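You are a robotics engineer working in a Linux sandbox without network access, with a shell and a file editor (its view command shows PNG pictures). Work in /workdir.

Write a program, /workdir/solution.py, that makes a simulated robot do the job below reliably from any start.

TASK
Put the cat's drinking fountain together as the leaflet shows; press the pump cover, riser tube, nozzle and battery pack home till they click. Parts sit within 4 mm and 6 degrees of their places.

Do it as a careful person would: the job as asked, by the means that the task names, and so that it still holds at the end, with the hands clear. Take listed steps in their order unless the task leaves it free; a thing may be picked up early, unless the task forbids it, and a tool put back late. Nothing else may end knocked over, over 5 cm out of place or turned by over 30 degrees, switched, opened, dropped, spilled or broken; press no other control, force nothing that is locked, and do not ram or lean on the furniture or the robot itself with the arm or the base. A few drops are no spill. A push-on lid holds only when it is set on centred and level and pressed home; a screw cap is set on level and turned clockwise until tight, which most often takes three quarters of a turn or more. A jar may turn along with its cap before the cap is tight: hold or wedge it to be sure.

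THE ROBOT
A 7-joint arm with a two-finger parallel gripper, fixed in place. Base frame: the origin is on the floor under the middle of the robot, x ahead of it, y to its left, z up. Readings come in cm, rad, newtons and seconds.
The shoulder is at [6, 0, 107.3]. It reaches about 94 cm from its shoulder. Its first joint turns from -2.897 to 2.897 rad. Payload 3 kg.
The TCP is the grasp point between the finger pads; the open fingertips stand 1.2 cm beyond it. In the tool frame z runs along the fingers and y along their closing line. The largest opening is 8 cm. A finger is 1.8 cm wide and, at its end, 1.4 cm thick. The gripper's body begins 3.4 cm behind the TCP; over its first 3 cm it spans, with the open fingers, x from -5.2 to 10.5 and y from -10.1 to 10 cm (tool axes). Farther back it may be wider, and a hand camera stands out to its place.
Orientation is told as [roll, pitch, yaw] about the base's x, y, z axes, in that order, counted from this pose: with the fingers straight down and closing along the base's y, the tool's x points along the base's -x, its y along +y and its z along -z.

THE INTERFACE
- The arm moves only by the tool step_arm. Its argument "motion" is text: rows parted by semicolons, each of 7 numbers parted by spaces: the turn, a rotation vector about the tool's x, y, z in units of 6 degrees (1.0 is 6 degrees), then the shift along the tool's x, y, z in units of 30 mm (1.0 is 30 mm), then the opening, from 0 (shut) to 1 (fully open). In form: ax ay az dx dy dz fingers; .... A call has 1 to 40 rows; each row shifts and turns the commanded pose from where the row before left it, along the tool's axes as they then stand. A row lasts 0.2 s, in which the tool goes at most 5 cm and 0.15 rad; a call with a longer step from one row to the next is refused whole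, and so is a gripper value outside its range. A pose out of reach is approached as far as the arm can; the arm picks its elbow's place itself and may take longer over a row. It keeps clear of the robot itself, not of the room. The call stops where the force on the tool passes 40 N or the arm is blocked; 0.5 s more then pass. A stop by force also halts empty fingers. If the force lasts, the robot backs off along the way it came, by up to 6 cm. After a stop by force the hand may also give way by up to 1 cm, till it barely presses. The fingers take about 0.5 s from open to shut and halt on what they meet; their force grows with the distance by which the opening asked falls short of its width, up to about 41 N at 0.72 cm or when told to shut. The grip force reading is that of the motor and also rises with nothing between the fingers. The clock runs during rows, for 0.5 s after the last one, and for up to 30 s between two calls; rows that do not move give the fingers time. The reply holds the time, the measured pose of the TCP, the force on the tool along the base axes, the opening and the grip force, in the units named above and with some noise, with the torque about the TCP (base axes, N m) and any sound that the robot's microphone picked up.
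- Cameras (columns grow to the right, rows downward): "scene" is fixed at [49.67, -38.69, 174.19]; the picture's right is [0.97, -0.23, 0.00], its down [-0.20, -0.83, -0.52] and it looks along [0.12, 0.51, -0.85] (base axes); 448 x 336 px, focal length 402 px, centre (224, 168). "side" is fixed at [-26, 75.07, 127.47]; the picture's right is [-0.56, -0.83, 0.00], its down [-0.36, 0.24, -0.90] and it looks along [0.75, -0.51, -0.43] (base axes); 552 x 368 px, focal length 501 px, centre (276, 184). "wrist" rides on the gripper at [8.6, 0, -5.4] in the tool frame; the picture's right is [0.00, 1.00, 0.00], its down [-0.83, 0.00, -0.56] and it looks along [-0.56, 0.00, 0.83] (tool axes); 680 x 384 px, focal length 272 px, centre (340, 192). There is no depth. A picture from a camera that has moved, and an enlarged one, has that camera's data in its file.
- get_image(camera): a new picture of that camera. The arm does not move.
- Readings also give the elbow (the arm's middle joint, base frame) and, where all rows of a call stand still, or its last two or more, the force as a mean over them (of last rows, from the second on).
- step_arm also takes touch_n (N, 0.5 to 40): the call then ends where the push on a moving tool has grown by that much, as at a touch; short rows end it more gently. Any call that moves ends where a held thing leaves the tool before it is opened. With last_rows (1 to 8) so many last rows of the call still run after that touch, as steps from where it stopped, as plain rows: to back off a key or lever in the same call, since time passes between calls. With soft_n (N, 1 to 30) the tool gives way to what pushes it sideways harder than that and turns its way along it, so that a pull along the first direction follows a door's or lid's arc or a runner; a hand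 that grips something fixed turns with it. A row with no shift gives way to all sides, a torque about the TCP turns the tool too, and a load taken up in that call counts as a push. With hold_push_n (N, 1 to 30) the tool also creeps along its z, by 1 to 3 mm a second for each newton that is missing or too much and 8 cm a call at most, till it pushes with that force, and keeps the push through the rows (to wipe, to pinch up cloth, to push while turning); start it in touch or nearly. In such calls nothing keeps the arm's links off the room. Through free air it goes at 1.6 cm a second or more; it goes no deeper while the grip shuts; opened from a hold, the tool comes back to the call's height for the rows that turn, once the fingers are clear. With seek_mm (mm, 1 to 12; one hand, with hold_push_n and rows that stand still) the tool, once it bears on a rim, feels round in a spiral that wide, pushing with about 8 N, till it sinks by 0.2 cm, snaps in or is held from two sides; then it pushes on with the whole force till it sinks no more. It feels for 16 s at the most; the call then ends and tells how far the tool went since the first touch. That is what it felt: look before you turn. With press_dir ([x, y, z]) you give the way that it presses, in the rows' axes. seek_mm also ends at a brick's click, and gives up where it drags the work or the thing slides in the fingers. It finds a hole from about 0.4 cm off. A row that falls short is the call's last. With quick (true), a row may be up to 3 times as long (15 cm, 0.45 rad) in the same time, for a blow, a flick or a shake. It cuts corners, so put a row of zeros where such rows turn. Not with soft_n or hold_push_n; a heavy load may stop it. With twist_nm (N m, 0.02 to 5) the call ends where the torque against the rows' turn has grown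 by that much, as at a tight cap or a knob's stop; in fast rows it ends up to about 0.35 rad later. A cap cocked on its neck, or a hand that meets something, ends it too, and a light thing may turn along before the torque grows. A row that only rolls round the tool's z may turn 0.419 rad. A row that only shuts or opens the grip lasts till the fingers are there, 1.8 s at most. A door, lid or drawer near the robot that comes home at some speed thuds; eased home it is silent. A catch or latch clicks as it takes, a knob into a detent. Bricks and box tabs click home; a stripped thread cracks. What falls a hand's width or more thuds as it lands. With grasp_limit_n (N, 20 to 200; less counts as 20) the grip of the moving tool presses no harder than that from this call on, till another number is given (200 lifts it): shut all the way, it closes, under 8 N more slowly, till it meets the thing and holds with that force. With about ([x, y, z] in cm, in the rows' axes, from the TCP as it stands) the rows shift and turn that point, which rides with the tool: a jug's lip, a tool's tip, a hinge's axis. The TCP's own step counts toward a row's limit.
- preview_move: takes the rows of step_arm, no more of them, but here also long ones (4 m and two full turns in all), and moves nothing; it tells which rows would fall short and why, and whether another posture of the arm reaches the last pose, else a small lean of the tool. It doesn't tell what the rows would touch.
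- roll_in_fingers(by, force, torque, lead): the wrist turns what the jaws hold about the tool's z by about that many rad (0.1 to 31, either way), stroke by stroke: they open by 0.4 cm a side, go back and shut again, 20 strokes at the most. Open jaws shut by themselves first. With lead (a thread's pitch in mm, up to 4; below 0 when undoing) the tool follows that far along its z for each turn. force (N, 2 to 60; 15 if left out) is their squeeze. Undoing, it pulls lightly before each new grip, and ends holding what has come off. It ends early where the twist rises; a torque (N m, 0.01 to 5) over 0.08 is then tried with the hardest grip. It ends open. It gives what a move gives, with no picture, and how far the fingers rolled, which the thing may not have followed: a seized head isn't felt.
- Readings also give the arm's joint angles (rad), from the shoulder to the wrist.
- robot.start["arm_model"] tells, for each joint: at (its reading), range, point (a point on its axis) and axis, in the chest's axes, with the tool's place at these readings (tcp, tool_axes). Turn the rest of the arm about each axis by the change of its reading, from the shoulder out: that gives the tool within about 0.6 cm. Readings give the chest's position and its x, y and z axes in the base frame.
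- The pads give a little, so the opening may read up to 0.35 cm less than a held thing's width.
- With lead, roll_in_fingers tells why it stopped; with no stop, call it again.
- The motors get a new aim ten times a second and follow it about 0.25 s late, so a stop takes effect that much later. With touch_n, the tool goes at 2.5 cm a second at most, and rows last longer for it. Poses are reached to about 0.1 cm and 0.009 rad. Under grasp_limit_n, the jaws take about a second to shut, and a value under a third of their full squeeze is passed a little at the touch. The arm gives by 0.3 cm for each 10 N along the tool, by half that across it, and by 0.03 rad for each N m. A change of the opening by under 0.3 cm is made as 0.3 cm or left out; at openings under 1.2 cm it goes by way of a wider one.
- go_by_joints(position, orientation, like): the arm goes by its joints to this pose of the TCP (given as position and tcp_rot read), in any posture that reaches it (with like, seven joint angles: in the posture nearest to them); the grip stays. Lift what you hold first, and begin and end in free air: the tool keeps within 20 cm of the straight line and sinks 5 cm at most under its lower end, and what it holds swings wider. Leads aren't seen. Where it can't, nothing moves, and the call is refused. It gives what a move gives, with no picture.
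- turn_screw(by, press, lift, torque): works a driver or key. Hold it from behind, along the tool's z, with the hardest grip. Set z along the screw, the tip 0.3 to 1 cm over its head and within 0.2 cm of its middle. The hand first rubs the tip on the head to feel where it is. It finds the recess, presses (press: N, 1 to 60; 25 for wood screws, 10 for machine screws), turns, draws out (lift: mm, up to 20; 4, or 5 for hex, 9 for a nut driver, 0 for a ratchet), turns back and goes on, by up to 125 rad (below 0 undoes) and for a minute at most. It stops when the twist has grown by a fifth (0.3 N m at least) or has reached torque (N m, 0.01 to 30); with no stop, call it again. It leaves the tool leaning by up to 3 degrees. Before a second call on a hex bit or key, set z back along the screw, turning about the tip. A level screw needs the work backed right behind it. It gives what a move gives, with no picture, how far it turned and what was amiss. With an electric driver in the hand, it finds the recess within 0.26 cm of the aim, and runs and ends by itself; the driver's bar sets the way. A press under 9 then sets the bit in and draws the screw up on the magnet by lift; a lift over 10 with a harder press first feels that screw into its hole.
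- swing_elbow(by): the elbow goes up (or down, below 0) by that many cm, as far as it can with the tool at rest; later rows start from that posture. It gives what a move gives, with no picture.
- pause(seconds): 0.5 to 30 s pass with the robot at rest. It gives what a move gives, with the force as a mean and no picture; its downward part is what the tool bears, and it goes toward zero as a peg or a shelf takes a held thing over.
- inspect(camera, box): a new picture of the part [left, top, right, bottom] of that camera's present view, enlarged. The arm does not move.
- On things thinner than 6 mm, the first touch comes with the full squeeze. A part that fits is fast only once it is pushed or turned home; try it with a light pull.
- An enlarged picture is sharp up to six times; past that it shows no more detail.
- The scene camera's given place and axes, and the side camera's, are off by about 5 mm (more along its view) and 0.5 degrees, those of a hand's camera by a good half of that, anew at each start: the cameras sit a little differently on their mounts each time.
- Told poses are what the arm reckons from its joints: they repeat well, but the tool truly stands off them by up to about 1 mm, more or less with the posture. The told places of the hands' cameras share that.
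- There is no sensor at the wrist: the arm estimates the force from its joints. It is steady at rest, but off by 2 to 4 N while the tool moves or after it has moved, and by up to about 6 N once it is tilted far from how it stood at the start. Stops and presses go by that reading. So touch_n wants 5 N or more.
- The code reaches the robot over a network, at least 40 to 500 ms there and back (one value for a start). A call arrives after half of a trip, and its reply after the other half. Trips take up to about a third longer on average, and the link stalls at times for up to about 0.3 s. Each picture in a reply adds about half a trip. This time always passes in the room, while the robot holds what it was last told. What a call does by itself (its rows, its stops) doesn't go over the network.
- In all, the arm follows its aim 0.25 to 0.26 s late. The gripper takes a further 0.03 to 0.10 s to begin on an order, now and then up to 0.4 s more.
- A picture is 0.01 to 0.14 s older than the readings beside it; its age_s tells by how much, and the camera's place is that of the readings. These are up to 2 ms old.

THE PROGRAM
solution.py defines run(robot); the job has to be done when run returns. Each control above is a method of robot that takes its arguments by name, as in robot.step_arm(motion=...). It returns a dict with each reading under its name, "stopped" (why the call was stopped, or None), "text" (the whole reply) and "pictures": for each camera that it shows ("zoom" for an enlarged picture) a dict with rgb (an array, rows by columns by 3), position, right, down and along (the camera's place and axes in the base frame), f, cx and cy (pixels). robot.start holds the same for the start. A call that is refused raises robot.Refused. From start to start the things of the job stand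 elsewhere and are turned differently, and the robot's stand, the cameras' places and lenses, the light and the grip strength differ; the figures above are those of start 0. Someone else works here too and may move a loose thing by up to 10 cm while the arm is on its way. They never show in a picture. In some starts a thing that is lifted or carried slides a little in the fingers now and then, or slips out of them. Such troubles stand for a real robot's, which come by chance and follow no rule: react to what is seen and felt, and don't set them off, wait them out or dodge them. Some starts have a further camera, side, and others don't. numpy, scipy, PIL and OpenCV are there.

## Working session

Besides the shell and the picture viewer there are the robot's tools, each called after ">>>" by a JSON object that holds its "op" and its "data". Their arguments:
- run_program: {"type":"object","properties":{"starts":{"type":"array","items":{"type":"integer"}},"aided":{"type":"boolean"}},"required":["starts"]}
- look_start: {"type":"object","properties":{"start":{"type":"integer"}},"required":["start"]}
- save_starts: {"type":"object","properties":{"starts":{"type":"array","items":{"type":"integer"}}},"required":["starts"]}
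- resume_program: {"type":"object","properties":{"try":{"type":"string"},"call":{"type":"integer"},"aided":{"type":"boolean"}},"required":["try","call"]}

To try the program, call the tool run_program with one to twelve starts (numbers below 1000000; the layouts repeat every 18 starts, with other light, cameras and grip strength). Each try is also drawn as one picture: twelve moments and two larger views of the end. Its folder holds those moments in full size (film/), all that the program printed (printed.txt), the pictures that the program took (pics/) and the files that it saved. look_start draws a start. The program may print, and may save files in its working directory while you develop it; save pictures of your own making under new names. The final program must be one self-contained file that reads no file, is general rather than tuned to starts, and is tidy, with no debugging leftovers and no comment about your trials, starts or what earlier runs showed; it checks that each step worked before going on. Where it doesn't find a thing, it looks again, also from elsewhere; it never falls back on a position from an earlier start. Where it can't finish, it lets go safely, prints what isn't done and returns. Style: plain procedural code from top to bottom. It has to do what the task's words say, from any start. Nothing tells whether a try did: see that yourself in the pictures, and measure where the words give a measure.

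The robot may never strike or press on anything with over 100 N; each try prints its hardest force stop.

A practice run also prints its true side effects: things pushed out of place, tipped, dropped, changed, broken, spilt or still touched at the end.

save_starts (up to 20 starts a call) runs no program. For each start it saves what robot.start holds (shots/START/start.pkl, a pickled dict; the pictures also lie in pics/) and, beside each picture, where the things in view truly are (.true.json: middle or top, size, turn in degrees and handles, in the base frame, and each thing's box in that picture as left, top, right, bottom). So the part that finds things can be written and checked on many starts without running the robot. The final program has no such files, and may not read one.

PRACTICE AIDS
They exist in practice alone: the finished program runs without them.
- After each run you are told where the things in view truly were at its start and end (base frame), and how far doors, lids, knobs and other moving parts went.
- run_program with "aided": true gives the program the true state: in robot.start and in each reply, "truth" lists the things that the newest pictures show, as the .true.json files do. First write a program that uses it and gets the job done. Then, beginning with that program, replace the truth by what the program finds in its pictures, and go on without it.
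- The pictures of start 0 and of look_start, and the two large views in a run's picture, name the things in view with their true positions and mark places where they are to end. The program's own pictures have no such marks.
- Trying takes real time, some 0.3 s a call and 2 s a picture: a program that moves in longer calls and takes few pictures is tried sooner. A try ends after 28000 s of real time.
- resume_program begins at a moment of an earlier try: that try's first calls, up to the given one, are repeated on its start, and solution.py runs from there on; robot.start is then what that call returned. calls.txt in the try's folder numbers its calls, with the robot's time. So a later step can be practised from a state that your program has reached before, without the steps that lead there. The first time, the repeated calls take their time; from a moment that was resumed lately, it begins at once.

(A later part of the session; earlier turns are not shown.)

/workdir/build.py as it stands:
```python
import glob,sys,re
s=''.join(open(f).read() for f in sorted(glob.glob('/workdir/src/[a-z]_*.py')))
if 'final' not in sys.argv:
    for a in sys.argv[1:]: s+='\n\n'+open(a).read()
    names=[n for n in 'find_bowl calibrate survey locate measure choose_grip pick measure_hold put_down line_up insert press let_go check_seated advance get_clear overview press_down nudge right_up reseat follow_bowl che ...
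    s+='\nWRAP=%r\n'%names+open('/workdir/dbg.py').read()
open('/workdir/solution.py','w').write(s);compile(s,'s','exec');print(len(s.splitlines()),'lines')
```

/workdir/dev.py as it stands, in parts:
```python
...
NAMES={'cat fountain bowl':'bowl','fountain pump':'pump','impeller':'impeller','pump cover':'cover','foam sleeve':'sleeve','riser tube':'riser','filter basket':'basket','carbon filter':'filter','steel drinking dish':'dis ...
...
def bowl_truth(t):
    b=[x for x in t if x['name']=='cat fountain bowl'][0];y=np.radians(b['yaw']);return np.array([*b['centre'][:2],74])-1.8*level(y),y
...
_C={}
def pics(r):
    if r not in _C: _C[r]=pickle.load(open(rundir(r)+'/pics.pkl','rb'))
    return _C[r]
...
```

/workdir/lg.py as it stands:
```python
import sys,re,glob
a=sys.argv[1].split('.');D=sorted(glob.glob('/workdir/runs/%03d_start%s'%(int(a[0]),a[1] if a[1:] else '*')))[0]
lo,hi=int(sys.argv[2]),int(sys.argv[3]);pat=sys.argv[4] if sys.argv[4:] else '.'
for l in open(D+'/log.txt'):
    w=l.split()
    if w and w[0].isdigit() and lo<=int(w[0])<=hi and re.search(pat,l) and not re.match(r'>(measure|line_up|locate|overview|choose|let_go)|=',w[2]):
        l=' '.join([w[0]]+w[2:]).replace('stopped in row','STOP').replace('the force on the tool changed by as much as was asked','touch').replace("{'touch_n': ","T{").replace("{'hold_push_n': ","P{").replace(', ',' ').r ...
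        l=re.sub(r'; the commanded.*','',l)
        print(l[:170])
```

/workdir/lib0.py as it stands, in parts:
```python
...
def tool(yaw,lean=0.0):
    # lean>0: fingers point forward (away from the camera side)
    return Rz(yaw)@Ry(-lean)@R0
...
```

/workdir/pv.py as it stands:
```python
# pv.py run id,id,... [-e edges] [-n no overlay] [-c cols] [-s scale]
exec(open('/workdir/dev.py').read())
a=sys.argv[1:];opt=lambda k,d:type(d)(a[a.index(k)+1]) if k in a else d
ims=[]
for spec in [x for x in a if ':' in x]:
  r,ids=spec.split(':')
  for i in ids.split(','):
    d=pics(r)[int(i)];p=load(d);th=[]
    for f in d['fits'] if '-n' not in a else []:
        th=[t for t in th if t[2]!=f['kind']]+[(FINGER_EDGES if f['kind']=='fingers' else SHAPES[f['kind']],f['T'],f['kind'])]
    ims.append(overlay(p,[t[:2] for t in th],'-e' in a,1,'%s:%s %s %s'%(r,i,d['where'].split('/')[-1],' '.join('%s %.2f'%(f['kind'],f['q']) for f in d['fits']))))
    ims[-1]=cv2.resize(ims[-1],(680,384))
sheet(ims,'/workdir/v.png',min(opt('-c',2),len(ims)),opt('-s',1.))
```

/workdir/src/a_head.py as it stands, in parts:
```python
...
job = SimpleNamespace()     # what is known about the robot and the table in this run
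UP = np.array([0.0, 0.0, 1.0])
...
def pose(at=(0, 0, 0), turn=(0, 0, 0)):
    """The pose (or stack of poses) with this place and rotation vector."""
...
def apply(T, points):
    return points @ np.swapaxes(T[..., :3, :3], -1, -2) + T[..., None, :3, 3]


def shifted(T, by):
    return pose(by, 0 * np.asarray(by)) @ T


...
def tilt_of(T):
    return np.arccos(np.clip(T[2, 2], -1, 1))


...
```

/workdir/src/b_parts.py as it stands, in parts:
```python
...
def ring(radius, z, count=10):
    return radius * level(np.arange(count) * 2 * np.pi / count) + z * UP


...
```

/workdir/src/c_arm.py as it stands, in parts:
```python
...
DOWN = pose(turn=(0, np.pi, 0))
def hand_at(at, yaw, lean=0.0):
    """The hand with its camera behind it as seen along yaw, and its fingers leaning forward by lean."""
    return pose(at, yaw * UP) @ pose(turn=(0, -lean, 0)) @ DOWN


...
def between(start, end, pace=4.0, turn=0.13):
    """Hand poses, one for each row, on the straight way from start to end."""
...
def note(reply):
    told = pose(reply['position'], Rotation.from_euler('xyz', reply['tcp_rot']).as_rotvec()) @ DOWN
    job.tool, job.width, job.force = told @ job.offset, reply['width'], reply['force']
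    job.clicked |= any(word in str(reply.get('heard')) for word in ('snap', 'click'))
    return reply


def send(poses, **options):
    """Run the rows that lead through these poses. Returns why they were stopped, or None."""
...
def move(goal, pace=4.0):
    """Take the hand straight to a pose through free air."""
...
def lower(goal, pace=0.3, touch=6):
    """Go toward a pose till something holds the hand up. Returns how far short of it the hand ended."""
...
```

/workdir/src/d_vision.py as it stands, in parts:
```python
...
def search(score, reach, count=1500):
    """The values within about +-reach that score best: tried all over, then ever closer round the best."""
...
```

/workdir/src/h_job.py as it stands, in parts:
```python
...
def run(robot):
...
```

```bash
cd /workdir && python3 lg.py 19.9 335 380 | grep -v '^[0-9]* step.*F' | head -30; echo; python3 lg.py 19.9 360 372 | grep step;  echo; python3 lg.py 19.15 240 305 | grep -v '^[0-9]* step.*F' | head -40;python3 lg.py 19.15 295 305 | grep step
```

```text
336 fit#66 riser q0.81 d [0 0 0.] [ 0 0 -0.] ERR [-0.02 -0.05 -0.01] tilt 0.0/1
336 fit#66 cover q0.71 d [0 -0.01 0 ] [ 0 0 -0.] ERR [-0.0 -0.07 0.04] tilt 0.0/0
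338 >press
347 >check_seated riser
349 fit#67 riser q0.84 d [-0.01 0.02 -0.02] [0.2 0.4 0 ] ERR [0.01 -0.07 -0.05] tilt 0.4/0
349 fit#67 riser q0.74 d [ 0.03 -0.01 0 ] [0 0 -0.] ERR [0.01 -0.07 -0.03] tilt 0.0/0
349 >advance basket
353 fit#69 basket q0.92 d [ 0.08 -0.17 0 ] [0 0 0.] ERR [-0.07 -0.07 -0.01] tilt 0.0/0
353 fit#69 basket q0.66 d [0 0 -0.] [0 0 0.4] ERR [-0.08 -0.07 -0.01] tilt 0.0/0
354 grip True ([60.02 -2.87 76.79 -0.0 0.0 0.0 0.42] (3.7 2.2))
354 >pick basket
356 fit#70 basket q0.86 d [0.06 0.04 0 ] [0 0 -0.] ERR [-0.02 -0.03 -0.01] tilt 0.0/0
356 fit#70 basket q0.71 d [0 0 -0.] [0 0 0.] ERR [-0.02 -0.03 -0.01] tilt 0.0/0
360 >insert basket
365 fit#71 basket q0.69 d [-0.02 0 -0.05] [ 0.1 0.1 -0.1] ERR [-0.04 -0.05 0.02] tilt 0.3/0
370 fit#72 basket q0.68 d [0 0 0.] [ 0.1 0 0 ] ERR [-0.03 -0.01 0.03] tilt 0.3/0
375 fit#73 basket q0.69 d [ 0 0 0.] [0 0 0.] ERR [0.05 -0.02 0.02] tilt 0.4/1
380 fit#74 basket q0.69 d [0 0 -0.] [ 0 0 0.] ERR [-0.0 -0.1 0.02] tilt 0.3/0

360 step 3 [59.99 -2.82 79.27] [-0.002 0.002 0.366] F [-1.2 -0.5 0.8] w 2.2 30.2
362 step 3 [59.97 -2.79 91.09] [-0.002 0.002 0.366] F [-0.9 0.6 0.0] w 2.2 30.1
363 step 8 [58.93 -24.96 91.08] [-0.002 0.003 -0.571] F [-1.6 1.1 0.2] w 2.2 30.2
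364 step 1 [58.95 -25.03 90.59] [-0.002 0.004 -0.569] F [-1.3 0.6 1.4] w 2.2 30.0
366 step 1 [58.98 -25.04 89.87] [-0.002 0.004 -0.571] F [-0.8 -0.6 1.0] w 2.2 29.5
367 step 34 T{6} [58.96 -24.98 88.54] [-0.002 0.004 -0.569] F [-1.5 -0.6 1.4] w 2.2 29.6 STOP 10: touch
368 step 28 T{6} [58.97 -24.99 88.55] [-0.002 0.004 -0.569] F [-1.2 -0.1 2.0] w 2.2 29.8 STOP 3: touch
369 step 2 [58.98 -24.98 89.79] [-0.002 0.004 -0.569] F [-1.7 -0.1 -0.8] w 2.2 30.1
371 step 1 [58.98 -24.94 89.91] [0.0 -0.009 -0.569] F [-1.8 1.1 0.0] w 2.2 30.1
372 step 34 T{6} [58.95 -25.04 88.56] [0.0 -0.009 -0.571] F [-1.1 -0.1 1.5] w 2.2 30.4 STOP 10: touch

240 >insert riser
245 fit#57 riser q0.84 d [ 0.07 -0.07 -0.01] [ 0.4 0.4 0 ] ERR [0.06 -0.2 -0.07] tilt 0.5/1
245 fit#57 cover q0.65 d [-0.05 -0.04 0 ] [0 0 0.] ERR [0.06 -0.26 -0.01] tilt 0.0/0
247 >press
255 >check_seated riser
257 fit#58 riser q0.80 d [0 -0.02 0.05] [-0.1 0.1 0 ] ERR [0.07 -0.27 -0.03] tilt 0.2/0
257 fit#58 riser q0.74 d [0.03 0.03 0 ] [0 0 -0.] ERR [0.09 -0.25 -0.08] tilt 0.0/0
257 >advance basket
261 fit#60 basket q0.67 d [-0.18 -0.2 0 ] [0 0 0.] ERR [0.07 -0.2 -0.06] tilt 0.0/0
261 fit#60 basket q0.60 d [-0.01 -0.03 0 ] [0 0 0.4] ERR [0.06 -0.23 -0.06] tilt 0.0/0
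262 grip True ([25.54 80.64 76.94 0.04 -0.45 0.0 0.09] (3.7 2.2))
262 >pick basket
265 fit#61 basket q0.45 d [-0.06 -0.09 0 ] [0 0 0.] ERR [-0.0 -0.32 -0.06] tilt 0.0/0
265 fit#61 basket q0.44 d [ 0.04 -0.05 0 ] [0 0 0.] ERR [0.04 -0.37 -0.06] tilt 0.0/0
269 >insert basket
271 ! it slipped out of the fingers
271 ! it slipped out of the fingers
271 >get_clear
273 >advance basket
277 fit#63 basket q0.61 d [ 0.1 -0.03 0 ] [0 0 0.] ERR [0.1 -0.23 -0.06] tilt 0.0/0
277 fit#63 basket q0.56 d [-0.01 -0.03 0 ] [0 0 -0.2] ERR [0.09 -0.26 -0.06] tilt 0.0/0
278 grip True ([25.37 80.81 76.94 0.04 -0.45 0.0 0.09] (3.7 2.2))
278 >pick basket
280 fit#64 basket q0.45 d [-0.06 -0.06 0 ] [0 0 -0.] ERR [0.04 -0.32 -0.06] tilt 0.0/0
280 fit#64 basket q0.45 d [ 0.08 -0.07 0 ] [0 0 -0.1] ERR [0.11 -0.39 -0.06] tilt 0.0/0
284 >insert basket
289 fit#65 basket q0.64 d [-0.13 -0.01 0.23] [0.1 0.2 0.3] ERR [0.07 -0.19 -0.15] tilt 0.3/0
291 fit#66 basket q0.64 d [ 0 -0.01 0 ] [0 0 0.1] ERR [0.04 -0.2 -0.15] tilt 0.2/0
296 fit#67 basket q0.64 d [0 0 0.] [0 0 -0.] ERR [0.1 -0.25 -0.13] tilt 0.1/0
298 fit#68 basket q0.63 d [ 0 0 -0.] [ 0 0 0.] ERR [0.11 -0.26 -0.11] tilt 0.1/0
300 fit#69 basket q0.65 d [0 0 0.] [ 0 0 0.] ERR [0.1 -0.2 -0.04] tilt 0.4/0
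305 fit#70 basket q0.64 d [0 0 -0.] [ 0 0 0.] ERR [0.07 -0.22 -0.07] tilt 0.2/0
295 step 2 [40.58 51.61 90.24] [-0.007 -0.45 1.18] F [-1.0 1.1 -0.7] w 2.1 28.1
297 step 1 [40.56 51.61 90.3] [-0.007 -0.45 1.18] F [-1.1 1.1 -0.8] w 2.1 28.4
299 step 1 [40.49 51.64 90.25] [0.003 -0.45 1.176] F [-0.7 1.0 -0.7] w 2.1 27.7
301 step 1 [40.6 51.69 90.29] [0.004 -0.449 1.176] F [-1.1 0.9 0.1] w 2.1 27.3
302 step 37 T{6} [40.63 51.69 88.84] [-0.002 -0.454 1.178] F [0.9 0.9 1.7] w 2.1 28.5 STOP 10: touch
303 step 30 T{6} [40.56 51.74 88.85] [-0.01 -0.452 1.19] F [1.1 0.4 2.0] w 2.1 27.9 STOP 4: touch
304 step 2 [40.57 51.62 90.24] [0.0 -0.45 1.187] F [-0.5 1.2 -0.8] w 2.1 28.1
```

```bash
cd /workdir && cat > ins.py <<'E'
# ins.py kind run... : touch steps of the first insertion of a part
import sys,glob,re
kind=sys.argv[1]
for r in sys.argv[2:]:
  for D in sorted(glob.glob('/workdir/runs/%03d_start%s'%(int(r.split('.')[0]),r.split('.')[1] if '.' in r else '*'))):
    try: L=open(D+'/log.txt').read().splitlines()
    except: continue
    on=False;out=[]
    for l in L:
        w=l.split()
        if len(w)>3 and w[2]=='>insert': on=w[3]==kind; out+=['|']*on
        if len(w)>2 and w[2] in('>advance','>let_go','>get_clear'): on=False
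        if on and ('touch_n' in l or 'hold_push' in l):
            m=re.search(r'\[([-\d.]+), ([-\d.]+), ([-\d.]+)\] \[.*?\] F \[(.*?)\]',l);out.append('%s%s'%(m[3],'*' if 'stopped' in l else '')+('snap' if 'snap' in l else ''))
    if out: print(D[-11:],' '.join(out[:26]))
E
python3 ins.py basket 16 17 18 19; grep -h "touch_n" runs/019_start12/log.txt | sed -n 18,20p | cut -c1-400
```

```text
/016_start0 | 85.88* 89.04* 89.18* 83.35
/016_start2 | 83.12
/016_start3 | 83.04
/016_start4 | 83.39
/016_start5 | | 83.06*
019_start11 | 84.51* 83.22
019_start12 | 88.53* 88.53* 89.11* 89.1* 89.12* 89.12* 89.1* 89.09* 89.11* 89.11* 89.13* 89.13* 89.1* 89.09* 88.54* 88.54* | 86.45* 86.26* 86.17* 86.46* 86.23* 86.01* 85.96* 86.21*
019_start15 | | 88.81* 88.81* 88.84* 88.85* 88.83* 88.84* 88.86* 88.87* 88.83* 88.83* 88.86* 88.85* 88.84* 88.83* 88.87* 88.82* | 89.13* 89.13* 89.12* 89.13* 89.14* 89.12* 89.13*
019_start16 | 83.11
/019_start6 | 83.13
/019_start9 | 88.54* 88.55* 88.56* 88.55* 88.54* 88.57* 88.55* 88.55* 88.86* 88.54* 88.54* 89.27* 89.26* 89.25* 89.29* 89.29* 89.28* | 89.31* 89.33* 89.34* 89.33* 89.34* 89.33* 89.34*
 262  333.3   step 30 {'touch_n': 6} [19.33, 64.59, 89.1] [-0.009, -0.007, 1.323] F [-0.4, -0.1, 2.5] w 2.21 31.8  stopped in row 3: the force on the tool changed by as much as was asked; the commanded pose now lies on the row's line, as far along as the tool got
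 268  340.7   step 35 {'touch_n': 6} [19.53, 64.54, 89.12] [-0.004, 0.0, 1.323] F [0.6, 0.1, 1.8] w 2.21 32.2  stopped in row 7: the force on the tool changed by as much as was asked; the commanded pose now lies on the row's line, as far along as the tool got
 269  342.2   step 30 {'touch_n': 6} [19.51, 64.57, 89.12] [-0.004, 0.0, 1.323] F [0.3, -0.1, 2.0] w 2.21 32.1  stopped in row 4: the force on the tool changed by as much as was asked; the commanded pose now lies on the row's line, as far along as the tool got
```

```bash
cd /workdir && python3 pv.py 19.12:59,63,64,57 -n -s 0.9
```

```text
(no output)
```

View /workdir/v.png

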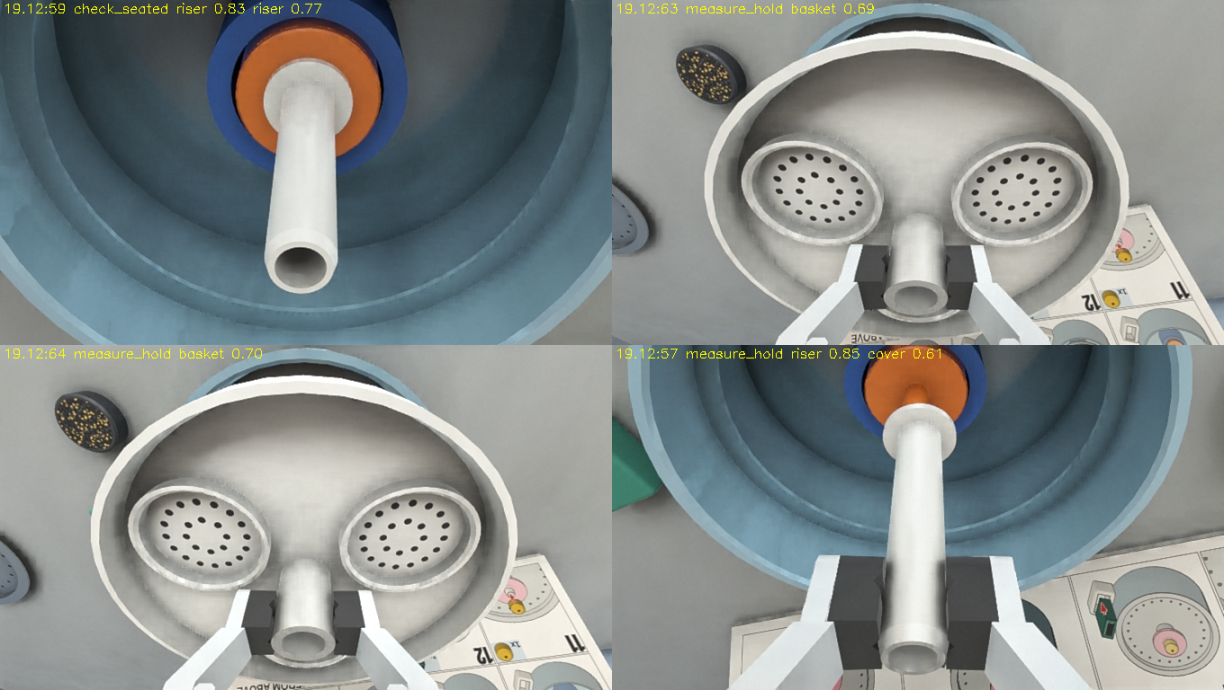

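```bash
cd /workdir && cat x_bat.py | head -30; sed -n 250,257p runs/019_start12/calls.txt; grep -n "19.36\|19.41, 64.56" runs/019_start12/log.txt | head -3
```

```text
def run(robot):
    begin(robot);find_bowl();calibrate();survey()
    b=named('battery')
    for _ in range(5):
        job.opening=8;advance(b)
        if b.fitted: break
250 316.3 s preview_move
251 317.8 s step_arm
252 319.8 s step_arm
253 320.8 s step_arm
254 321.1 s inspect
255 322.6 s step_arm
256 325.1 s step_arm
257 326.6 s step_arm
217: 170  173.8    step 1  [19.36, 64.42, 83.43] [0.003, 0.013, 1.59] F [-0.1, 0.1, 1.2] w 5.45 1.5  
350: 255  322.6    step 1  [19.36, 64.51, 89.86] [-0.005, 0.0, 1.325] F [0.1, 0.7, 0.6] w 2.21 31.5  
351: 256  325.1   step 34 {'touch_n': 6} [19.41, 64.56, 88.53] [-0.005, 0.0, 1.325] F [-0.1, -0.4, 2.4] w 2.21 31.7  stopped in row 9: the force on the tool changed by as much as was asked; the commanded pose now lies on the row's line, as far along as the tool got
```

```bash
cd /workdir && cat > x_grid.py <<'E'
def run(robot):
    job.robot, job.offset, job.mount_error, job.clicked = robot, np.eye(4), np.eye(4), False
    note(robot.start);job.aim, job.opening, job.held = job.tool, 0, None
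    job.shoulder=np.array([6,0,107.3])
    top=hand_at(job.tool[:3,3],robot.start['tcp_rot'][2],0);top[2,3]=89.6
    pts=sorted([(x,y) for x in np.arange(-2,3)*0.1 for y in np.arange(-2,3)*0.1],key=lambda p:np.hypot(*p))
    for x,y in pts:
        T=shifted(top,(x+0.03,y+0.03,0));move(T,1.0)
        s=send(between(job.aim,shifted(T,-1.6*UP),0.1),touch_n=5)
        print('%.1f %.1f'%(x,y),(job.tool[:3,3]-top[:3,3]).round(2),job.tool[2,3].round(2),'STOP' if s else '',job.force)
        move(shifted(job.aim,(89.6-job.aim[2,3])*UP),0.5)
E
python3 build.py x_grid.py
```

```text
1363 lines
```

>>> {"op": "resume_program", "data": {"try": "019_start12", "call": 255, "aided": true}}

```text
start 12: the program ran to its end; ended at 418 s after 75 calls; force stops 0; side effects: wj basket is still touched; picture: runs/020_start12/film.png
truly, at the start (base frame, cm): cat fountain bowl middle [19.1, 66.3, 78.2], turned 106.0 degrees; fountain pump middle [29.7, 46.2, 75.3], turned 36.0 degrees; impeller middle [-21.9, 62.2, 75.3], turned -161.0 degrees; foam sleeve middle [15.8, 43.3, 75.7], turned 81.0 degrees; filter basket middle [-3.4, 70.8, 75.7], turned -5.0 degrees; carbon filter middle [47.1, 50.4, 74.8], turned 61.0 degrees; carbon filter middle [35.1, 57.1, 74.8], turned -126.0 degrees; carbon filter middle [73.1, 47.5, 74.8], turned -140.0 degrees; steel drinking dish middle [62.2, 65.0, 75.1], turned 85.0 degrees; flower spout middle [61.1, 46.7, 74.8], turned -117.0 degrees; pump cover middle [-18.7, 52.6, 75.6], turned 17.0 degrees; riser tube middle [0.9, 53.5, 74.9], turned -118.0 degrees; nozzle middle [13.0, 49.8, 74.8], turned -55.0 degrees; battery pack middle [37.8, 66.3, 75.0], turned 102.0 degrees; small drying block middle [-0.5, 47.8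, 74.8], turned 0.0 degrees
truly, at the end (base frame, cm): cat fountain bowl middle [19.1, 66.3, 78.2], turned 106.0 degrees; fountain pump middle [19.7, 64.6, 76.6], turned 70.0 degrees; impeller middle [19.5, 64.5, 77.3], turned -171.0 degrees; foam sleeve middle [19.6, 64.5, 76.7], turned 94.0 degrees; filter basket middle [19.6, 64.8, 88.5], turned -14.0 degrees; carbon filter middle [47.1, 50.4, 74.8], turned 61.0 degrees; carbon filter middle [35.1, 57.1, 74.8], turned -126.0 degrees; carbon filter middle [73.1, 47.5, 74.8], turned -140.0 degrees; steel drinking dish middle [62.2, 65.0, 75.1], turned 85.0 degrees; flower spout middle [61.1, 46.7, 74.8], turned -117.0 degrees; pump cover middle [19.4, 64.4, 78.7], turned -27.0 degrees; riser tube middle [18.8, 63.8, 82.8], turned 29.0 degrees; nozzle middle [13.0, 49.8, 74.8], turned -55.0 degrees; battery pack middle [37.8, 66.3, 75.0], turned 102.0 degrees; fountain leaflet middle [17.4, 91.7, 87.3], turned 3.0 degrees; small drying block middle [-0.5, 47.8, 74.8], turned 0.0 degrees
0.0 0.0 [ 0.09  0.1  -1.05] 88.55 STOP [0.2, 0.2, 2.2]
-0.1 0.0 [-0.07  0.12 -0.48] 89.12 STOP [-0.1, 0.3, 2.5]
0.0 -0.1 [-0.02 -0.13 -0.44] 89.16 STOP [0.7, -0.4, 2.9]
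0.0 0.1 [ 0.04  0.13 -1.  ] 88.6 STOP [1.2, 0.6, 3.1]
0.1 0.0 [ 0.06  0.08 -0.46] 89.14 STOP [-0.5, 0.1, 1.7]
-0.1 -0.1 [-0.07 -0.04 -0.49] 89.11 STOP [0.7, 0.6, 1.4]
-0.1 0.1 [-0.08  0.13 -0.52] 89.08 STOP [0.8, 0.0, 1.8]
0.1 -0.1 [ 0.19 -0.05 -1.03] 88.57 STOP [-1.4, -0.4, 1.2]
0.1 0.1 [ 0.11  0.15 -0.47] 89.13 STOP [-0.2, -0.6, 2.0]
-0.2 0.0 [-0.13  0.01 -0.47] 89.13 STOP [-0.7, -0.8, 2.0]
0.0 -0.2 [-0.03 -0.19 -0.24] 89.36 STOP [-0.5, 0.2, 1.6]
0.0 0.2 [ 0.    0.26 -0.22] 89.38 STOP [-0.3, -1.0, 2.5]
0.2 0.0 [ 0.28  0.05 -0.24] 89.36 STOP [-1.2, -0.3, 1.9]
-0.2 -0.1 [-0.17 -0.04 -0.25] 89.35 STOP [-0.8, 1.0, 1.3]
-0.2 0.1 [-0.16  0.1  -0.25] 89.35 STOP [0.5, 0.7, 0.9]
-0.1 -0.2 [-0.09 -0.17 -0.24] 89.36 STOP [0.8, 0.5, 2.0]
-0.1 0.2 [-0.08  0.22 -0.23] 89.37 STOP [0.3, 0.0, 2.4]
0.1 -0.2 [ 0.19 -0.14 -0.24] 89.36 STOP [0.5, 0.2, 2.1]
0.1 0.2 [ 0.09  0.28 -0.27] 89.33 STOP [-0.3, -1.2, 1.5]
0.2 -0.1 [ 0.2  -0.06 -0.24] 89.36 STOP [-0.6, -0.4, 1.6]
0.2 0.1 [ 0.27  0.09 -0.25] 89.35 STOP [-0.5, -0.2, 1.6]
-0.2 -0.2 [-0.19 -0.1  -0.24] 89.36 STOP [-0.1, -1.1, 1.3]
-0.2 0.2 [-0.2   0.16 -0.26] 89.34 STOP [-0.3, -1.9, 1.7]
0.2 -0.2 [ 0.25 -0.14 -0.26] 89.34 STOP [-0.4, 1.0, 2.2]
0.2 0.2 [ 0.26  0.24 -0.23] 89.37 STOP [0.8, -0.4, 1.9]
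calls 75 pics 0 cpu 0 t 418.2
```

```bash
cd /workdir && cat > t8.py <<'E'
exec(open('/workdir/dev.py').read())
for r in '16.0 16.2 16.3 16.4 16.5 19.6 19.11 19.16 19.9 19.12 19.15'.split():
    P=pics(r);ris=None;n=0
    for i,d in enumerate(P):
        t={NAMES[x['name']]:x for x in d['truth'] or []}
        if 'check_seated' in d['where'] and d['fits'] and d['fits'][0]['kind']=='riser': ris=t['riser'];Tr=d['fits'][0]['T'];pump=t.get('pump');cov=t.get('cover');bowl=bowl_truth(d['truth'])[0]
        if ris and d['held']=='basket' and 'line_up' in d['where']:
            b=t['basket'];n+=1
            if n<2: print(r,i,'riser',ris['centre'],ris['yaw'],ris['tilt'],'basket',b['centre'],b['yaw'],b['tilt'],'rel',(b['yaw']-ris['yaw'])%360,(b['yaw']-ris['yaw'])%30,(b['yaw']-ris['yaw'])%45,(b['yaw']-ris['yaw'])%22.5,'bowl',bowl.round(2))
    _C.clear()
E
python3 t8.py
```

```text
16.0 48 riser [58.5, 26.1, 82.7] 14.0 0 basket [58.4, 26.0, 89.6] 75.0 0 rel 61.0 1.0 16.0 16.0 bowl [58.53 26.07 74.  ]
16.2 58 riser [49.9, -22.5, 82.7] -45.0 0 basket [49.8, -22.5, 89.6] 30.0 0 rel 75.0 15.0 30.0 7.5 bowl [ 49.9 -22.6  74. ]
16.3 50 riser [29.9, 53.9, 82.7] 55.0 0 basket [29.9, 53.9, 89.6] 121.0 0 rel 66.0 6.0 21.0 21.0 bowl [29.8  53.94 74.  ]
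16.4 52 riser [9.4, 58.6, 82.7] 95.0 0 basket [9.6, 58.6, 89.6] 126.0 0 rel 31.0 1.0 31.0 8.5 bowl [ 9.51 58.58 74.  ]
16.5 58 riser [19.8, 55.9, 82.7] 91.0 0 basket [19.8, 55.9, 89.6] 121.0 0 rel 30.0 0.0 30.0 7.5 bowl [19.8  55.87 74.  ]
19.6 58 riser [27.7, 50.2, 82.7] 52.0 0 basket [27.6, 50.2, 89.5] -175.0 0 rel 133.0 13.0 43.0 20.5 bowl [27.79 50.26 74.  ]
19.11 62 riser [18.8, 58.7, 82.7] -3.0 0 basket [18.7, 58.7, 89.6] 27.0 0 rel 30.0 0.0 30.0 7.5 bowl [18.89 58.6  74.  ]
19.16 59 riser [18.6, 48.1, 82.7] 62.0 0 basket [18.7, 48.1, 89.6] -119.0 0 rel 179.0 29.0 44.0 21.5 bowl [18.7  48.14 74.  ]
19.9 71 riser [59.0, -25.0, 82.7] -48.0 0 basket [59.1, -25.0, 89.6] 147.0 0 rel 195.0 15.0 15.0 15.0 bowl [ 58.99 -25.1   74.  ]
19.12 63 riser [19.5, 64.6, 82.7] 31.0 0 basket [19.4, 64.6, 89.6] -14.0 0 rel 315.0 15.0 0.0 0.0 bowl [19.6  64.57 74.  ]
19.15 65 riser [40.7, 52.2, 82.7] 28.0 0 basket [40.7, 52.4, 89.5] -38.0 0 rel 294.0 24.0 24.0 1.5 bowl [40.78 52.21 74.  ]
```

```bash
cd /workdir && cat > x_grid.py <<'E'
def run(robot):
    job.robot, job.offset, job.mount_error, job.clicked = robot, np.eye(4), np.eye(4), False
    note(robot.start);job.aim, job.opening, job.held = job.tool, 0, None
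    job.shoulder=np.array([6,0,107.3])
    top=hand_at(job.tool[:3,3],robot.start['tcp_rot'][2],0);top[2,3]=89.6
    def say(w):
        t=robot.get_image(camera='scene')['truth']+robot.get_image(camera='side')['truth'] if 0 else []
        print(w,(job.tool[:3,3]-top[:3,3]).round(2),job.tool[2,3].round(2),job.force)
    T=shifted(top,(0.08,0.06,0));move(T,1.0)
    s=send(between(job.aim,shifted(T,-1.6*UP),0.1),touch_n=5);say('touch')
    for a in (0.05,0.05,0.05,0.05,-0.05,-0.05,-0.05,-0.05):
        send([job.aim@pose(turn=k*a/3*UP) for k in (1,2,3)],hold_push_n=6);say(a)
        if job.tool[2,3]<87.5: break
    job.aim=job.tool
    print(lower(shifted(job.aim,(84-job.aim[2,3])*UP),0.2));say('end')
E
python3 build.py x_grid.py
```

```text
1367 lines
```

>>> {"op": "resume_program", "data": {"try": "019_start12", "call": 255, "aided": true}}

```text
start 12: the program ran to its end; ended at 339 s after 12 calls; force stops 0; side effects: wj basket is still touched; picture: runs/021_start12/film.png
truly, at the start (base frame, cm): cat fountain bowl middle [19.1, 66.3, 78.2], turned 106.0 degrees; fountain pump middle [29.7, 46.2, 75.3], turned 36.0 degrees; impeller middle [-21.9, 62.2, 75.3], turned -161.0 degrees; foam sleeve middle [15.8, 43.3, 75.7], turned 81.0 degrees; filter basket middle [-3.4, 70.8, 75.7], turned -5.0 degrees; carbon filter middle [47.1, 50.4, 74.8], turned 61.0 degrees; carbon filter middle [35.1, 57.1, 74.8], turned -126.0 degrees; carbon filter middle [73.1, 47.5, 74.8], turned -140.0 degrees; steel drinking dish middle [62.2, 65.0, 75.1], turned 85.0 degrees; flower spout middle [61.1, 46.7, 74.8], turned -117.0 degrees; pump cover middle [-18.7, 52.6, 75.6], turned 17.0 degrees; riser tube middle [0.9, 53.5, 74.9], turned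 -118.0 degrees; nozzle middle [13.0, 49.8, 74.8], turned -55.0 degrees; battery pack middle [37.8, 66.3, 75.0], turned 102.0 degrees; small drying block middle [-0.5, 47.8, 74.8], turned 0.0 degrees
truly, at the end (base frame, cm): cat fountain bowl middle [19.1, 66.3, 78.2], turned 106.0 degrees; foam sleeve middle [19.5, 64.6, 76.7], turned 93.0 degrees; filter basket middle [19.4, 64.7, 87.5], turned -14.0 degrees; carbon filter middle [47.1, 50.4, 74.8], turned 61.0 degrees; carbon filter middle [35.1, 57.1, 74.8], turned -126.0 degrees; carbon filter middle [73.1, 47.5, 74.8], turned -140.0 degrees; steel drinking dish middle [62.2, 65.0, 75.1], turned 85.0 degrees; flower spout middle [61.1, 46.7, 74.8], turned -117.0 degrees; pump cover middle [19.5, 64.6, 78.5], turned -26.0 degrees; riser tube middle [19.5, 64.6, 82.7], turned 32.0 degrees; nozzle middle [13.0, 49.8, 74.8], turned -55.0 degrees; battery pack middle [37.8, 66.3, 75.0], turned 102.0 degrees; fountain leaflet middle [17.4, 91.7, 87.3], turned 3.0 degrees; small drying block middle [-0.5, 47.8, 74.8], turned 0.0 degrees
touch [ 0.09  0.09 -1.05] 88.55 [-0.6, 0.7, 2.2]
0.05 [ 0.04  0.08 -1.04] 88.56 [0.3, 0.0, 5.8]
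0.05 [ 0.04  0.09 -1.04] 88.56 [0.1, -1.5, 6.2]
0.05 [ 0.06  0.09 -1.04] 88.56 [0.0, -1.0, 5.2]
0.05 [ 0.01  0.07 -1.03] 88.57 [0.5, -0.1, 4.0]
-0.05 [ 0.12  0.14 -1.05] 88.55 [0.6, -1.2, 5.4]
-0.05 [ 0.07  0.13 -1.05] 88.55 [1.6, 1.1, 5.4]
-0.05 [ 0.14  0.11 -1.05] 88.55 [0.6, 0.3, 3.7]
-0.05 [ 0.11  0.13 -1.05] 88.55 [-0.5, -1.3, 5.6]
4.560142541631787
end [ 0.08  0.15 -1.04] 88.56 [-0.2, -0.6, 1.9]
calls 12 pics 0 cpu 0 t 339.4
```

```bash
cd /workdir && cat > x_grid.py <<'E'
def run(robot):
    job.robot, job.offset, job.mount_error, job.clicked = robot, np.eye(4), np.eye(4), False
    note(robot.start);job.aim, job.opening, job.held = job.tool, 0, None
    job.shoulder=np.array([6,0,107.3])
    top=hand_at(job.tool[:3,3],robot.start['tcp_rot'][2],0);top[2,3]=89.6
    def say(w):
        print(w,(job.tool[:3,3]-top[:3,3]).round(2),job.tool[2,3].round(2),job.force)
    T=shifted(top,(0.08,0.06,0));move(T,1.0)
    s=send(between(job.aim,shifted(T,-1.6*UP),0.1),touch_n=5);say('touch')
    r=robot.inspect(camera='wrist',box=[280,250,400,318]);cv2.imwrite('a.png',r['pictures']['zoom']['rgb'][...,::-1])
    for f in (8,11,14,17,20,24):
        send([job.aim]*4,hold_push_n=f);say(f)
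        if job.tool[2,3]<88.2: break
    job.aim=job.tool
    print(lower(shifted(job.aim,(84-job.aim[2,3])*UP),0.2));say('end')
E
python3 build.py x_grid.py
```

```text
1367 lines
```

>>> {"op": "resume_program", "data": {"try": "019_start12", "call": 255, "aided": true}}

```text
start 12: the program ran to its end; ended at 344 s after 12 calls; force stops 0; side effects: wj basket is still touched; picture: runs/022_start12/film.png
truly, at the start (base frame, cm): cat fountain bowl middle [19.1, 66.3, 78.2], turned 106.0 degrees; fountain pump middle [29.7, 46.2, 75.3], turned 36.0 degrees; impeller middle [-21.9, 62.2, 75.3], turned -161.0 degrees; foam sleeve middle [15.8, 43.3, 75.7], turned 81.0 degrees; filter basket middle [-3.4, 70.8, 75.7], turned -5.0 degrees; carbon filter middle [47.1, 50.4, 74.8], turned 61.0 degrees; carbon filter middle [35.1, 57.1, 74.8], turned -126.0 degrees; carbon filter middle [73.1, 47.5, 74.8], turned -140.0 degrees; steel drinking dish middle [62.2, 65.0, 75.1], turned 85.0 degrees; flower spout middle [61.1, 46.7, 74.8], turned -117.0 degrees; pump cover middle [-18.7, 52.6, 75.6], turned 17.0 degrees; riser tube middle [0.9, 53.5, 74.9], turned -118.0 degrees; nozzle middle [13.0, 49.8, 74.8], turned -55.0 degrees; battery pack middle [37.8, 66.3, 75.0], turned 102.0 degrees; small drying block middle [-0.5, 47.8, 74.8], turned 0.0 degrees
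truly, at the end (base frame, cm): cat fountain bowl middle [19.1, 66.3, 78.2], turned 106.0 degrees; filter basket middle [19.5, 64.8, 83.5], turned -14.0 degrees; carbon filter middle [47.1, 50.4, 74.8], turned 61.0 degrees; carbon filter middle [35.1, 57.1, 74.8], turned -126.0 degrees; carbon filter middle [73.1, 47.5, 74.8], turned -140.0 degrees; steel drinking dish middle [62.2, 65.0, 75.1], turned 85.0 degrees; flower spout middle [61.1, 46.7, 74.8], turned -117.0 degrees; riser tube middle [19.5, 64.8, 82.7], turned 31.0 degrees; nozzle middle [13.0, 49.8, 74.8], turned -55.0 degrees; battery pack middle [37.8, 66.3, 75.0], turned 102.0 degrees; fountain leaflet middle [17.4, 91.7, 87.3], turned 3.0 degrees; small drying block middle [-0.5, 47.8, 74.8], turned 0.0 degrees
touch [ 0.09  0.08 -1.05] 88.55 [-0.8, 0.6, 2.0]
8 [ 0.09  0.12 -1.05] 88.55 [-1.1, -0.4, 7.0]
11 [ 0.06  0.12 -1.05] 88.55 [-0.6, -0.4, 10.3]
14 [ 0.09  0.12 -1.06] 88.54 [-1.2, -1.4, 13.0]
17 [ 0.1   0.2  -1.07] 88.53 [-1.2, -2.5, 16.0]
20 [ 0.15  0.25 -1.09] 88.51 [-1.0, -2.5, 19.4]
24 [ 0.16  0.31 -1.09] 88.51 [-0.8, -2.6, 24.4]
0.2844292530665584
end [ 0.16  0.36 -5.32] 84.28 [1.7, 0.5, 6.2]
calls 12 pics 0 cpu 0 t 343.5
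```

```bash
cd /workdir && cat > x_grid.py <<'E'
def run(robot):
    job.robot, job.offset, job.mount_error, job.clicked = robot, np.eye(4), np.eye(4), False
    note(robot.start);job.aim, job.opening, job.held = job.tool, 0, None
    job.shoulder=np.array([6,0,107.3])
    top=hand_at(job.tool[:3,3],robot.start['tcp_rot'][2],0);top[2,3]=89.6
    T=shifted(top,(0.08,0.06,0));move(T,1.0)
    s=send(between(job.aim,shifted(T,-1.6*UP),0.1),touch_n=5)
    z=job.tool[2,3];print(z)
    for x,y in [p[:2] for r,n in ((0.1,6),(0.2,10)) for p in ring(r,0,n)]:
        up=shifted(job.aim,(z+0.17-job.aim[2,3])*UP);A=shifted(T,(x,y,z+0.17-89.6))
        send(between(job.aim,up,0.2)+[A,A]);a=(job.tool[:3,3]-top[:3,3]).round(2)
        s=send(between(job.aim,shifted(A,-0.6*UP),0.1),touch_n=5)
        print('%.2f %.2f'%(x+.08,y+.06),a,(job.tool[:3,3]-top[:3,3]).round(2),'STOP' if s else 'ok')
E
python3 build.py x_grid.py
```

```text
1365 lines
```

>>> {"op": "resume_program", "data": {"try": "019_start12", "call": 255, "aided": true}}

```text
start 12: the program ran to its end; ended at 373 s after 34 calls; force stops 0; side effects: wj basket is still touched; picture: runs/023_start12/film.png
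truly, at the start (base frame, cm): cat fountain bowl middle [19.1, 66.3, 78.2], turned 106.0 degrees; fountain pump middle [29.7, 46.2, 75.3], turned 36.0 degrees; impeller middle [-21.9, 62.2, 75.3], turned -161.0 degrees; foam sleeve middle [15.8, 43.3, 75.7], turned 81.0 degrees; filter basket middle [-3.4, 70.8, 75.7], turned -5.0 degrees; carbon filter middle [47.1, 50.4, 74.8], turned 61.0 degrees; carbon filter middle [35.1, 57.1, 74.8], turned -126.0 degrees; carbon filter middle [73.1, 47.5, 74.8], turned -140.0 degrees; steel drinking dish middle [62.2, 65.0, 75.1], turned 85.0 degrees; flower spout middle [61.1, 46.7, 74.8], turned -117.0 degrees; pump cover middle [-18.7, 52.6, 75.6], turned 17.0 degrees; riser tube middle [0.9, 53.5, 74.9], turned -118.0 degrees; nozzle middle [13.0, 49.8, 74.8], turned -55.0 degrees; battery pack middle [37.8, 66.3, 75.0], turned 102.0 degrees; small drying block middle [-0.5, 47.8, 74.8], turned 0.0 degrees
truly, at the end (base frame, cm): cat fountain bowl middle [19.1, 66.3, 78.2], turned 106.0 degrees; foam sleeve middle [19.5, 64.6, 76.7], turned 93.0 degrees; filter basket middle [19.6, 64.4, 87.5], turned -14.0 degrees; carbon filter middle [47.1, 50.4, 74.8], turned 61.0 degrees; carbon filter middle [35.1, 57.1, 74.8], turned -126.0 degrees; carbon filter middle [73.1, 47.5, 74.8], turned -140.0 degrees; steel drinking dish middle [62.2, 65.0, 75.1], turned 85.0 degrees; flower spout middle [61.1, 46.7, 74.8], turned -117.0 degrees; riser tube middle [19.6, 64.4, 82.7], turned 31.0 degrees; nozzle middle [13.0, 49.8, 74.8], turned -55.0 degrees; battery pack middle [37.8, 66.3, 75.0], turned 102.0 degrees; fountain leaflet middle [17.4, 91.7, 87.3], turned 3.0 degrees; small drying block middle [-0.5, 47.8, 74.8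], turned 0.0 degrees
88.55
0.18 0.06 [ 0.1   0.02 -0.94] [ 0.17  0.06 -1.04] STOP
0.13 0.15 [ 0.1   0.17 -0.9 ] [ 0.13  0.15 -1.02] STOP
0.03 0.15 [-0.02  0.13 -0.9 ] [ 0.04  0.15 -0.98] STOP
-0.02 0.06 [-0.05  0.05 -0.9 ] [-0.05  0.06 -1.01] STOP
0.03 -0.03 [ 0.   -0.03 -0.93] [ 0.05 -0.02 -1.02] STOP
0.13 -0.03 [ 0.08 -0.11 -0.94] [ 0.15 -0.02 -1.02] STOP
0.28 0.06 [ 0.21  0.   -0.94] [ 0.26  0.09 -1.07] STOP
0.24 0.18 [ 0.23  0.09 -0.87] [ 0.22  0.1  -1.05] STOP
0.14 0.25 [ 0.16  0.24 -0.95] [ 0.2   0.26 -1.  ] STOP
0.02 0.25 [-0.03  0.25 -0.94] [ 0.05  0.27 -1.02] STOP
-0.08 0.18 [-0.22  0.19 -0.9 ] [-0.19  0.17 -0.96] STOP
-0.12 0.06 [-0.11  0.13 -0.94] [-0.02  0.11 -1.01] STOP
-0.08 -0.06 [-0.13 -0.13 -0.92] [-0.13 -0.1  -0.99] STOP
0.02 -0.13 [-0.02 -0.12 -0.91] [ 0.02 -0.07 -1.01] STOP
0.14 -0.13 [ 0.09 -0.17 -0.9 ] [ 0.12 -0.1  -1.03] STOP
0.24 -0.06 [ 0.23 -0.13 -0.94] [ 0.2  -0.14 -1.01] STOP
calls 34 pics 0 cpu 0 t 373.1
```

```bash
cd /workdir && cat > x_grid.py <<'E'
def run(robot):
    job.robot, job.offset, job.mount_error, job.clicked = robot, np.eye(4), np.eye(4), False
    note(robot.start);job.aim, job.opening, job.held = job.tool, 0, None
    job.shoulder=np.array([6,0,107.3])
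    top=hand_at(job.tool[:3,3],robot.start['tcp_rot'][2],0);top[2,3]=89.6
    for a in (15,11,19,7,23,3,27,45):
        T=shifted(top,(0.08,0.06,0))@pose(turn=np.radians(a)*UP);move(T,1.0)
        s=send(between(job.aim,shifted(T,-1.6*UP),0.1),touch_n=5)
        print(a,(job.tool[:3,3]-top[:3,3]).round(2),job.tool[2,3].round(2),'STOP' if s else '',job.force)
        move(shifted(job.aim,(89.6-job.aim[2,3])*UP),0.3)
        if s: break
E
python3 build.py x_grid.py
```

```text
1363 lines
```

>>> {"op": "resume_program", "data": {"try": "019_start12", "call": 255, "aided": true}}

```text
start 12: the program ran to its end; ended at 344 s after 10 calls; force stops 0; side effects: wj basket is still touched; picture: runs/024_start12/film.png
truly, at the start (base frame, cm): cat fountain bowl middle [19.1, 66.3, 78.2], turned 106.0 degrees; fountain pump middle [29.7, 46.2, 75.3], turned 36.0 degrees; impeller middle [-21.9, 62.2, 75.3], turned -161.0 degrees; foam sleeve middle [15.8, 43.3, 75.7], turned 81.0 degrees; filter basket middle [-3.4, 70.8, 75.7], turned -5.0 degrees; carbon filter middle [47.1, 50.4, 74.8], turned 61.0 degrees; carbon filter middle [35.1, 57.1, 74.8], turned -126.0 degrees; carbon filter middle [73.1, 47.5, 74.8], turned -140.0 degrees; steel drinking dish middle [62.2, 65.0, 75.1], turned 85.0 degrees; flower spout middle [61.1, 46.7, 74.8], turned -117.0 degrees; pump cover middle [-18.7, 52.6, 75.6], turned 17.0 degrees; riser tube middle [0.9, 53.5, 74.9], turned -118.0 degrees; nozzle middle [13.0, 49.8, 74.8], turned -55.0 degrees; battery pack middle [37.8, 66.3, 75.0], turned 102.0 degrees; small drying block middle [-0.5, 47.8, 74.8], turned 0.0 degrees
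truly, at the end (base frame, cm): cat fountain bowl middle [19.1, 66.3, 78.2], turned 106.0 degrees; foam sleeve middle [19.7, 64.6, 76.7], turned 96.0 degrees; filter basket middle [19.5, 64.6, 88.5], turned -33.0 degrees; carbon filter middle [47.1, 50.4, 74.8], turned 61.0 degrees; carbon filter middle [35.1, 57.1, 74.8], turned -126.0 degrees; carbon filter middle [73.1, 47.5, 74.8], turned -140.0 degrees; steel drinking dish middle [62.2, 65.0, 75.1], turned 85.0 degrees; flower spout middle [61.1, 46.7, 74.8], turned -117.0 degrees; pump cover middle [19.8, 64.5, 79.4], turned -11.0 degrees; riser tube middle [19.6, 64.6, 83.6], turned 46.0 degrees; nozzle middle [13.0, 49.8, 74.8], turned -55.0 degrees; battery pack middle [37.8, 66.3, 75.0], turned 102.0 degrees; fountain leaflet middle [17.4, 91.7, 87.3], turned 3.0 degrees; small drying block middle [-0.5, 47.8, 74.8], turned 0.0 degrees
15 [ 0.08  0.06 -1.41] 88.19  [0.3, -0.4, 0.9]
11 [ 0.09  0.14 -1.52] 88.08  [-0.3, -1.0, 1.1]
19 [ 0.15  0.12 -1.04] 88.56 STOP [1.1, -0.5, 1.7]
calls 10 pics 0 cpu 0 t 344.2
```

```bash
cd /workdir && cat > x_grid.py <<'E'
def run(robot):
    job.robot, job.offset, job.mount_error, job.clicked = robot, np.eye(4), np.eye(4), False
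    note(robot.start);job.aim, job.opening, job.held = job.tool, 0, None
    job.shoulder=np.array([6,0,107.3])
    top=job.tool;lean=tilt_of(top@DOWN)
    axis=pose(apply(top,np.array([[0,0,0.3]]))[0])
    def say(w): print(w,(job.tool[:3,3]-top[:3,3]).round(2),job.tool[2,3].round(2),job.force)
    goal=shifted(top,-6.65*UP)
    for k in range(6):
        short=lower(goal,0.2);say('lower')
        if short<0.3: break
        z=job.tool[2,3];base=shifted(goal,short*UP)
        for deep in (0.3,0.5,0.75):
            send([shifted(axis@pose(turn=a*UP)@inv(axis)@base,-deep*UP) for a in (0.04,0.1,0.16,0.22,0.28,0.2,0.1,0,-0.1,-0.2,-0.28,-0.2,-0.1,0)]);say(deep)
            if job.tool[2,3]<z-0.2: break
        else: break
E
python3 build.py x_grid.py; python3 lg.py 19.15 289 293
```

```text
1368 lines
289 fit#65 basket q0.64 d [-0.13 -0.01 0.23] [0.1 0.2 0.3] ERR [0.07 -0.19 -0.15] tilt 0.3/0
290 step 1 [40.65 51.67 90.28] [-0.009 -0.451 1.182] F [0.5 0.9 -1.1] w 2.1 27.8
291 fit#66 basket q0.64 d [ 0 -0.01 0 ] [0 0 0.1] ERR [0.04 -0.2 -0.15] tilt 0.2/0
292 step 1 [40.58 51.6 90.26] [-0.007 -0.453 1.182] F [0.5 0.8 -1.1] w 2.1 27.4
293 step 37 T{6} [40.62 51.67 88.81] [-0.01 -0.456 1.183] F [0.4 0.8 1.5] w 2.1 27.9 STOP 10: touch
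```

>>> {"op": "resume_program", "data": {"try": "019_start12", "call": 255, "aided": true}}

```text
start 12: the program ran to its end; ended at 336 s after 5 calls; force stops 0; side effects: wj basket is still touched; picture: runs/025_start12/film.png
truly, at the start (base frame, cm): cat fountain bowl middle [19.1, 66.3, 78.2], turned 106.0 degrees; fountain pump middle [29.7, 46.2, 75.3], turned 36.0 degrees; impeller middle [-21.9, 62.2, 75.3], turned -161.0 degrees; foam sleeve middle [15.8, 43.3, 75.7], turned 81.0 degrees; filter basket middle [-3.4, 70.8, 75.7], turned -5.0 degrees; carbon filter middle [47.1, 50.4, 74.8], turned 61.0 degrees; carbon filter middle [35.1, 57.1, 74.8], turned -126.0 degrees; carbon filter middle [73.1, 47.5, 74.8], turned -140.0 degrees; steel drinking dish middle [62.2, 65.0, 75.1], turned 85.0 degrees; flower spout middle [61.1, 46.7, 74.8], turned -117.0 degrees; pump cover middle [-18.7, 52.6, 75.6], turned 17.0 degrees; riser tube middle [0.9, 53.5, 74.9], turned -118.0 degrees; nozzle middle [13.0, 49.8, 74.8], turned -55.0 degrees; battery pack middle [37.8, 66.3, 75.0], turned 102.0 degrees; small drying block middle [-0.5, 47.8, 74.8], turned 0.0 degrees
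truly, at the end (base frame, cm): cat fountain bowl middle [19.1, 66.3, 78.2], turned 106.0 degrees; foam sleeve middle [19.5, 64.6, 76.7], turned 93.0 degrees; filter basket middle [19.4, 64.6, 87.5], turned -14.0 degrees; carbon filter middle [47.1, 50.4, 74.8], turned 61.0 degrees; carbon filter middle [35.1, 57.1, 74.8], turned -126.0 degrees; carbon filter middle [73.1, 47.5, 74.8], turned -140.0 degrees; steel drinking dish middle [62.2, 65.0, 75.1], turned 85.0 degrees; flower spout middle [61.1, 46.7, 74.8], turned -117.0 degrees; pump cover middle [19.5, 64.6, 78.4], turned -36.0 degrees; riser tube middle [19.5, 64.6, 82.7], turned 29.0 degrees; nozzle middle [13.0, 49.8, 74.8], turned -55.0 degrees; battery pack middle [37.8, 66.3, 75.0], turned 102.0 degrees; fountain leaflet middle [17.4, 91.7, 87.3], turned 3.0 degrees; small drying block middle [-0.5, 47.8, 74.8], turned 0.0 degrees
lower [ 0.1   0.07 -1.27] 88.55 [-0.5, 0.1, 3.3]
0.3 [-0.01  0.09 -1.26] 88.56 [0.9, 0.3, 6.0]
0.5 [ 0.01  0.1  -1.28] 88.54 [0.6, -1.0, 10.5]
0.75 [ 0.03  0.09 -1.29] 88.53 [0.5, -0.6, 12.7]
calls 5 pics 0 cpu 0 t 336.3
```

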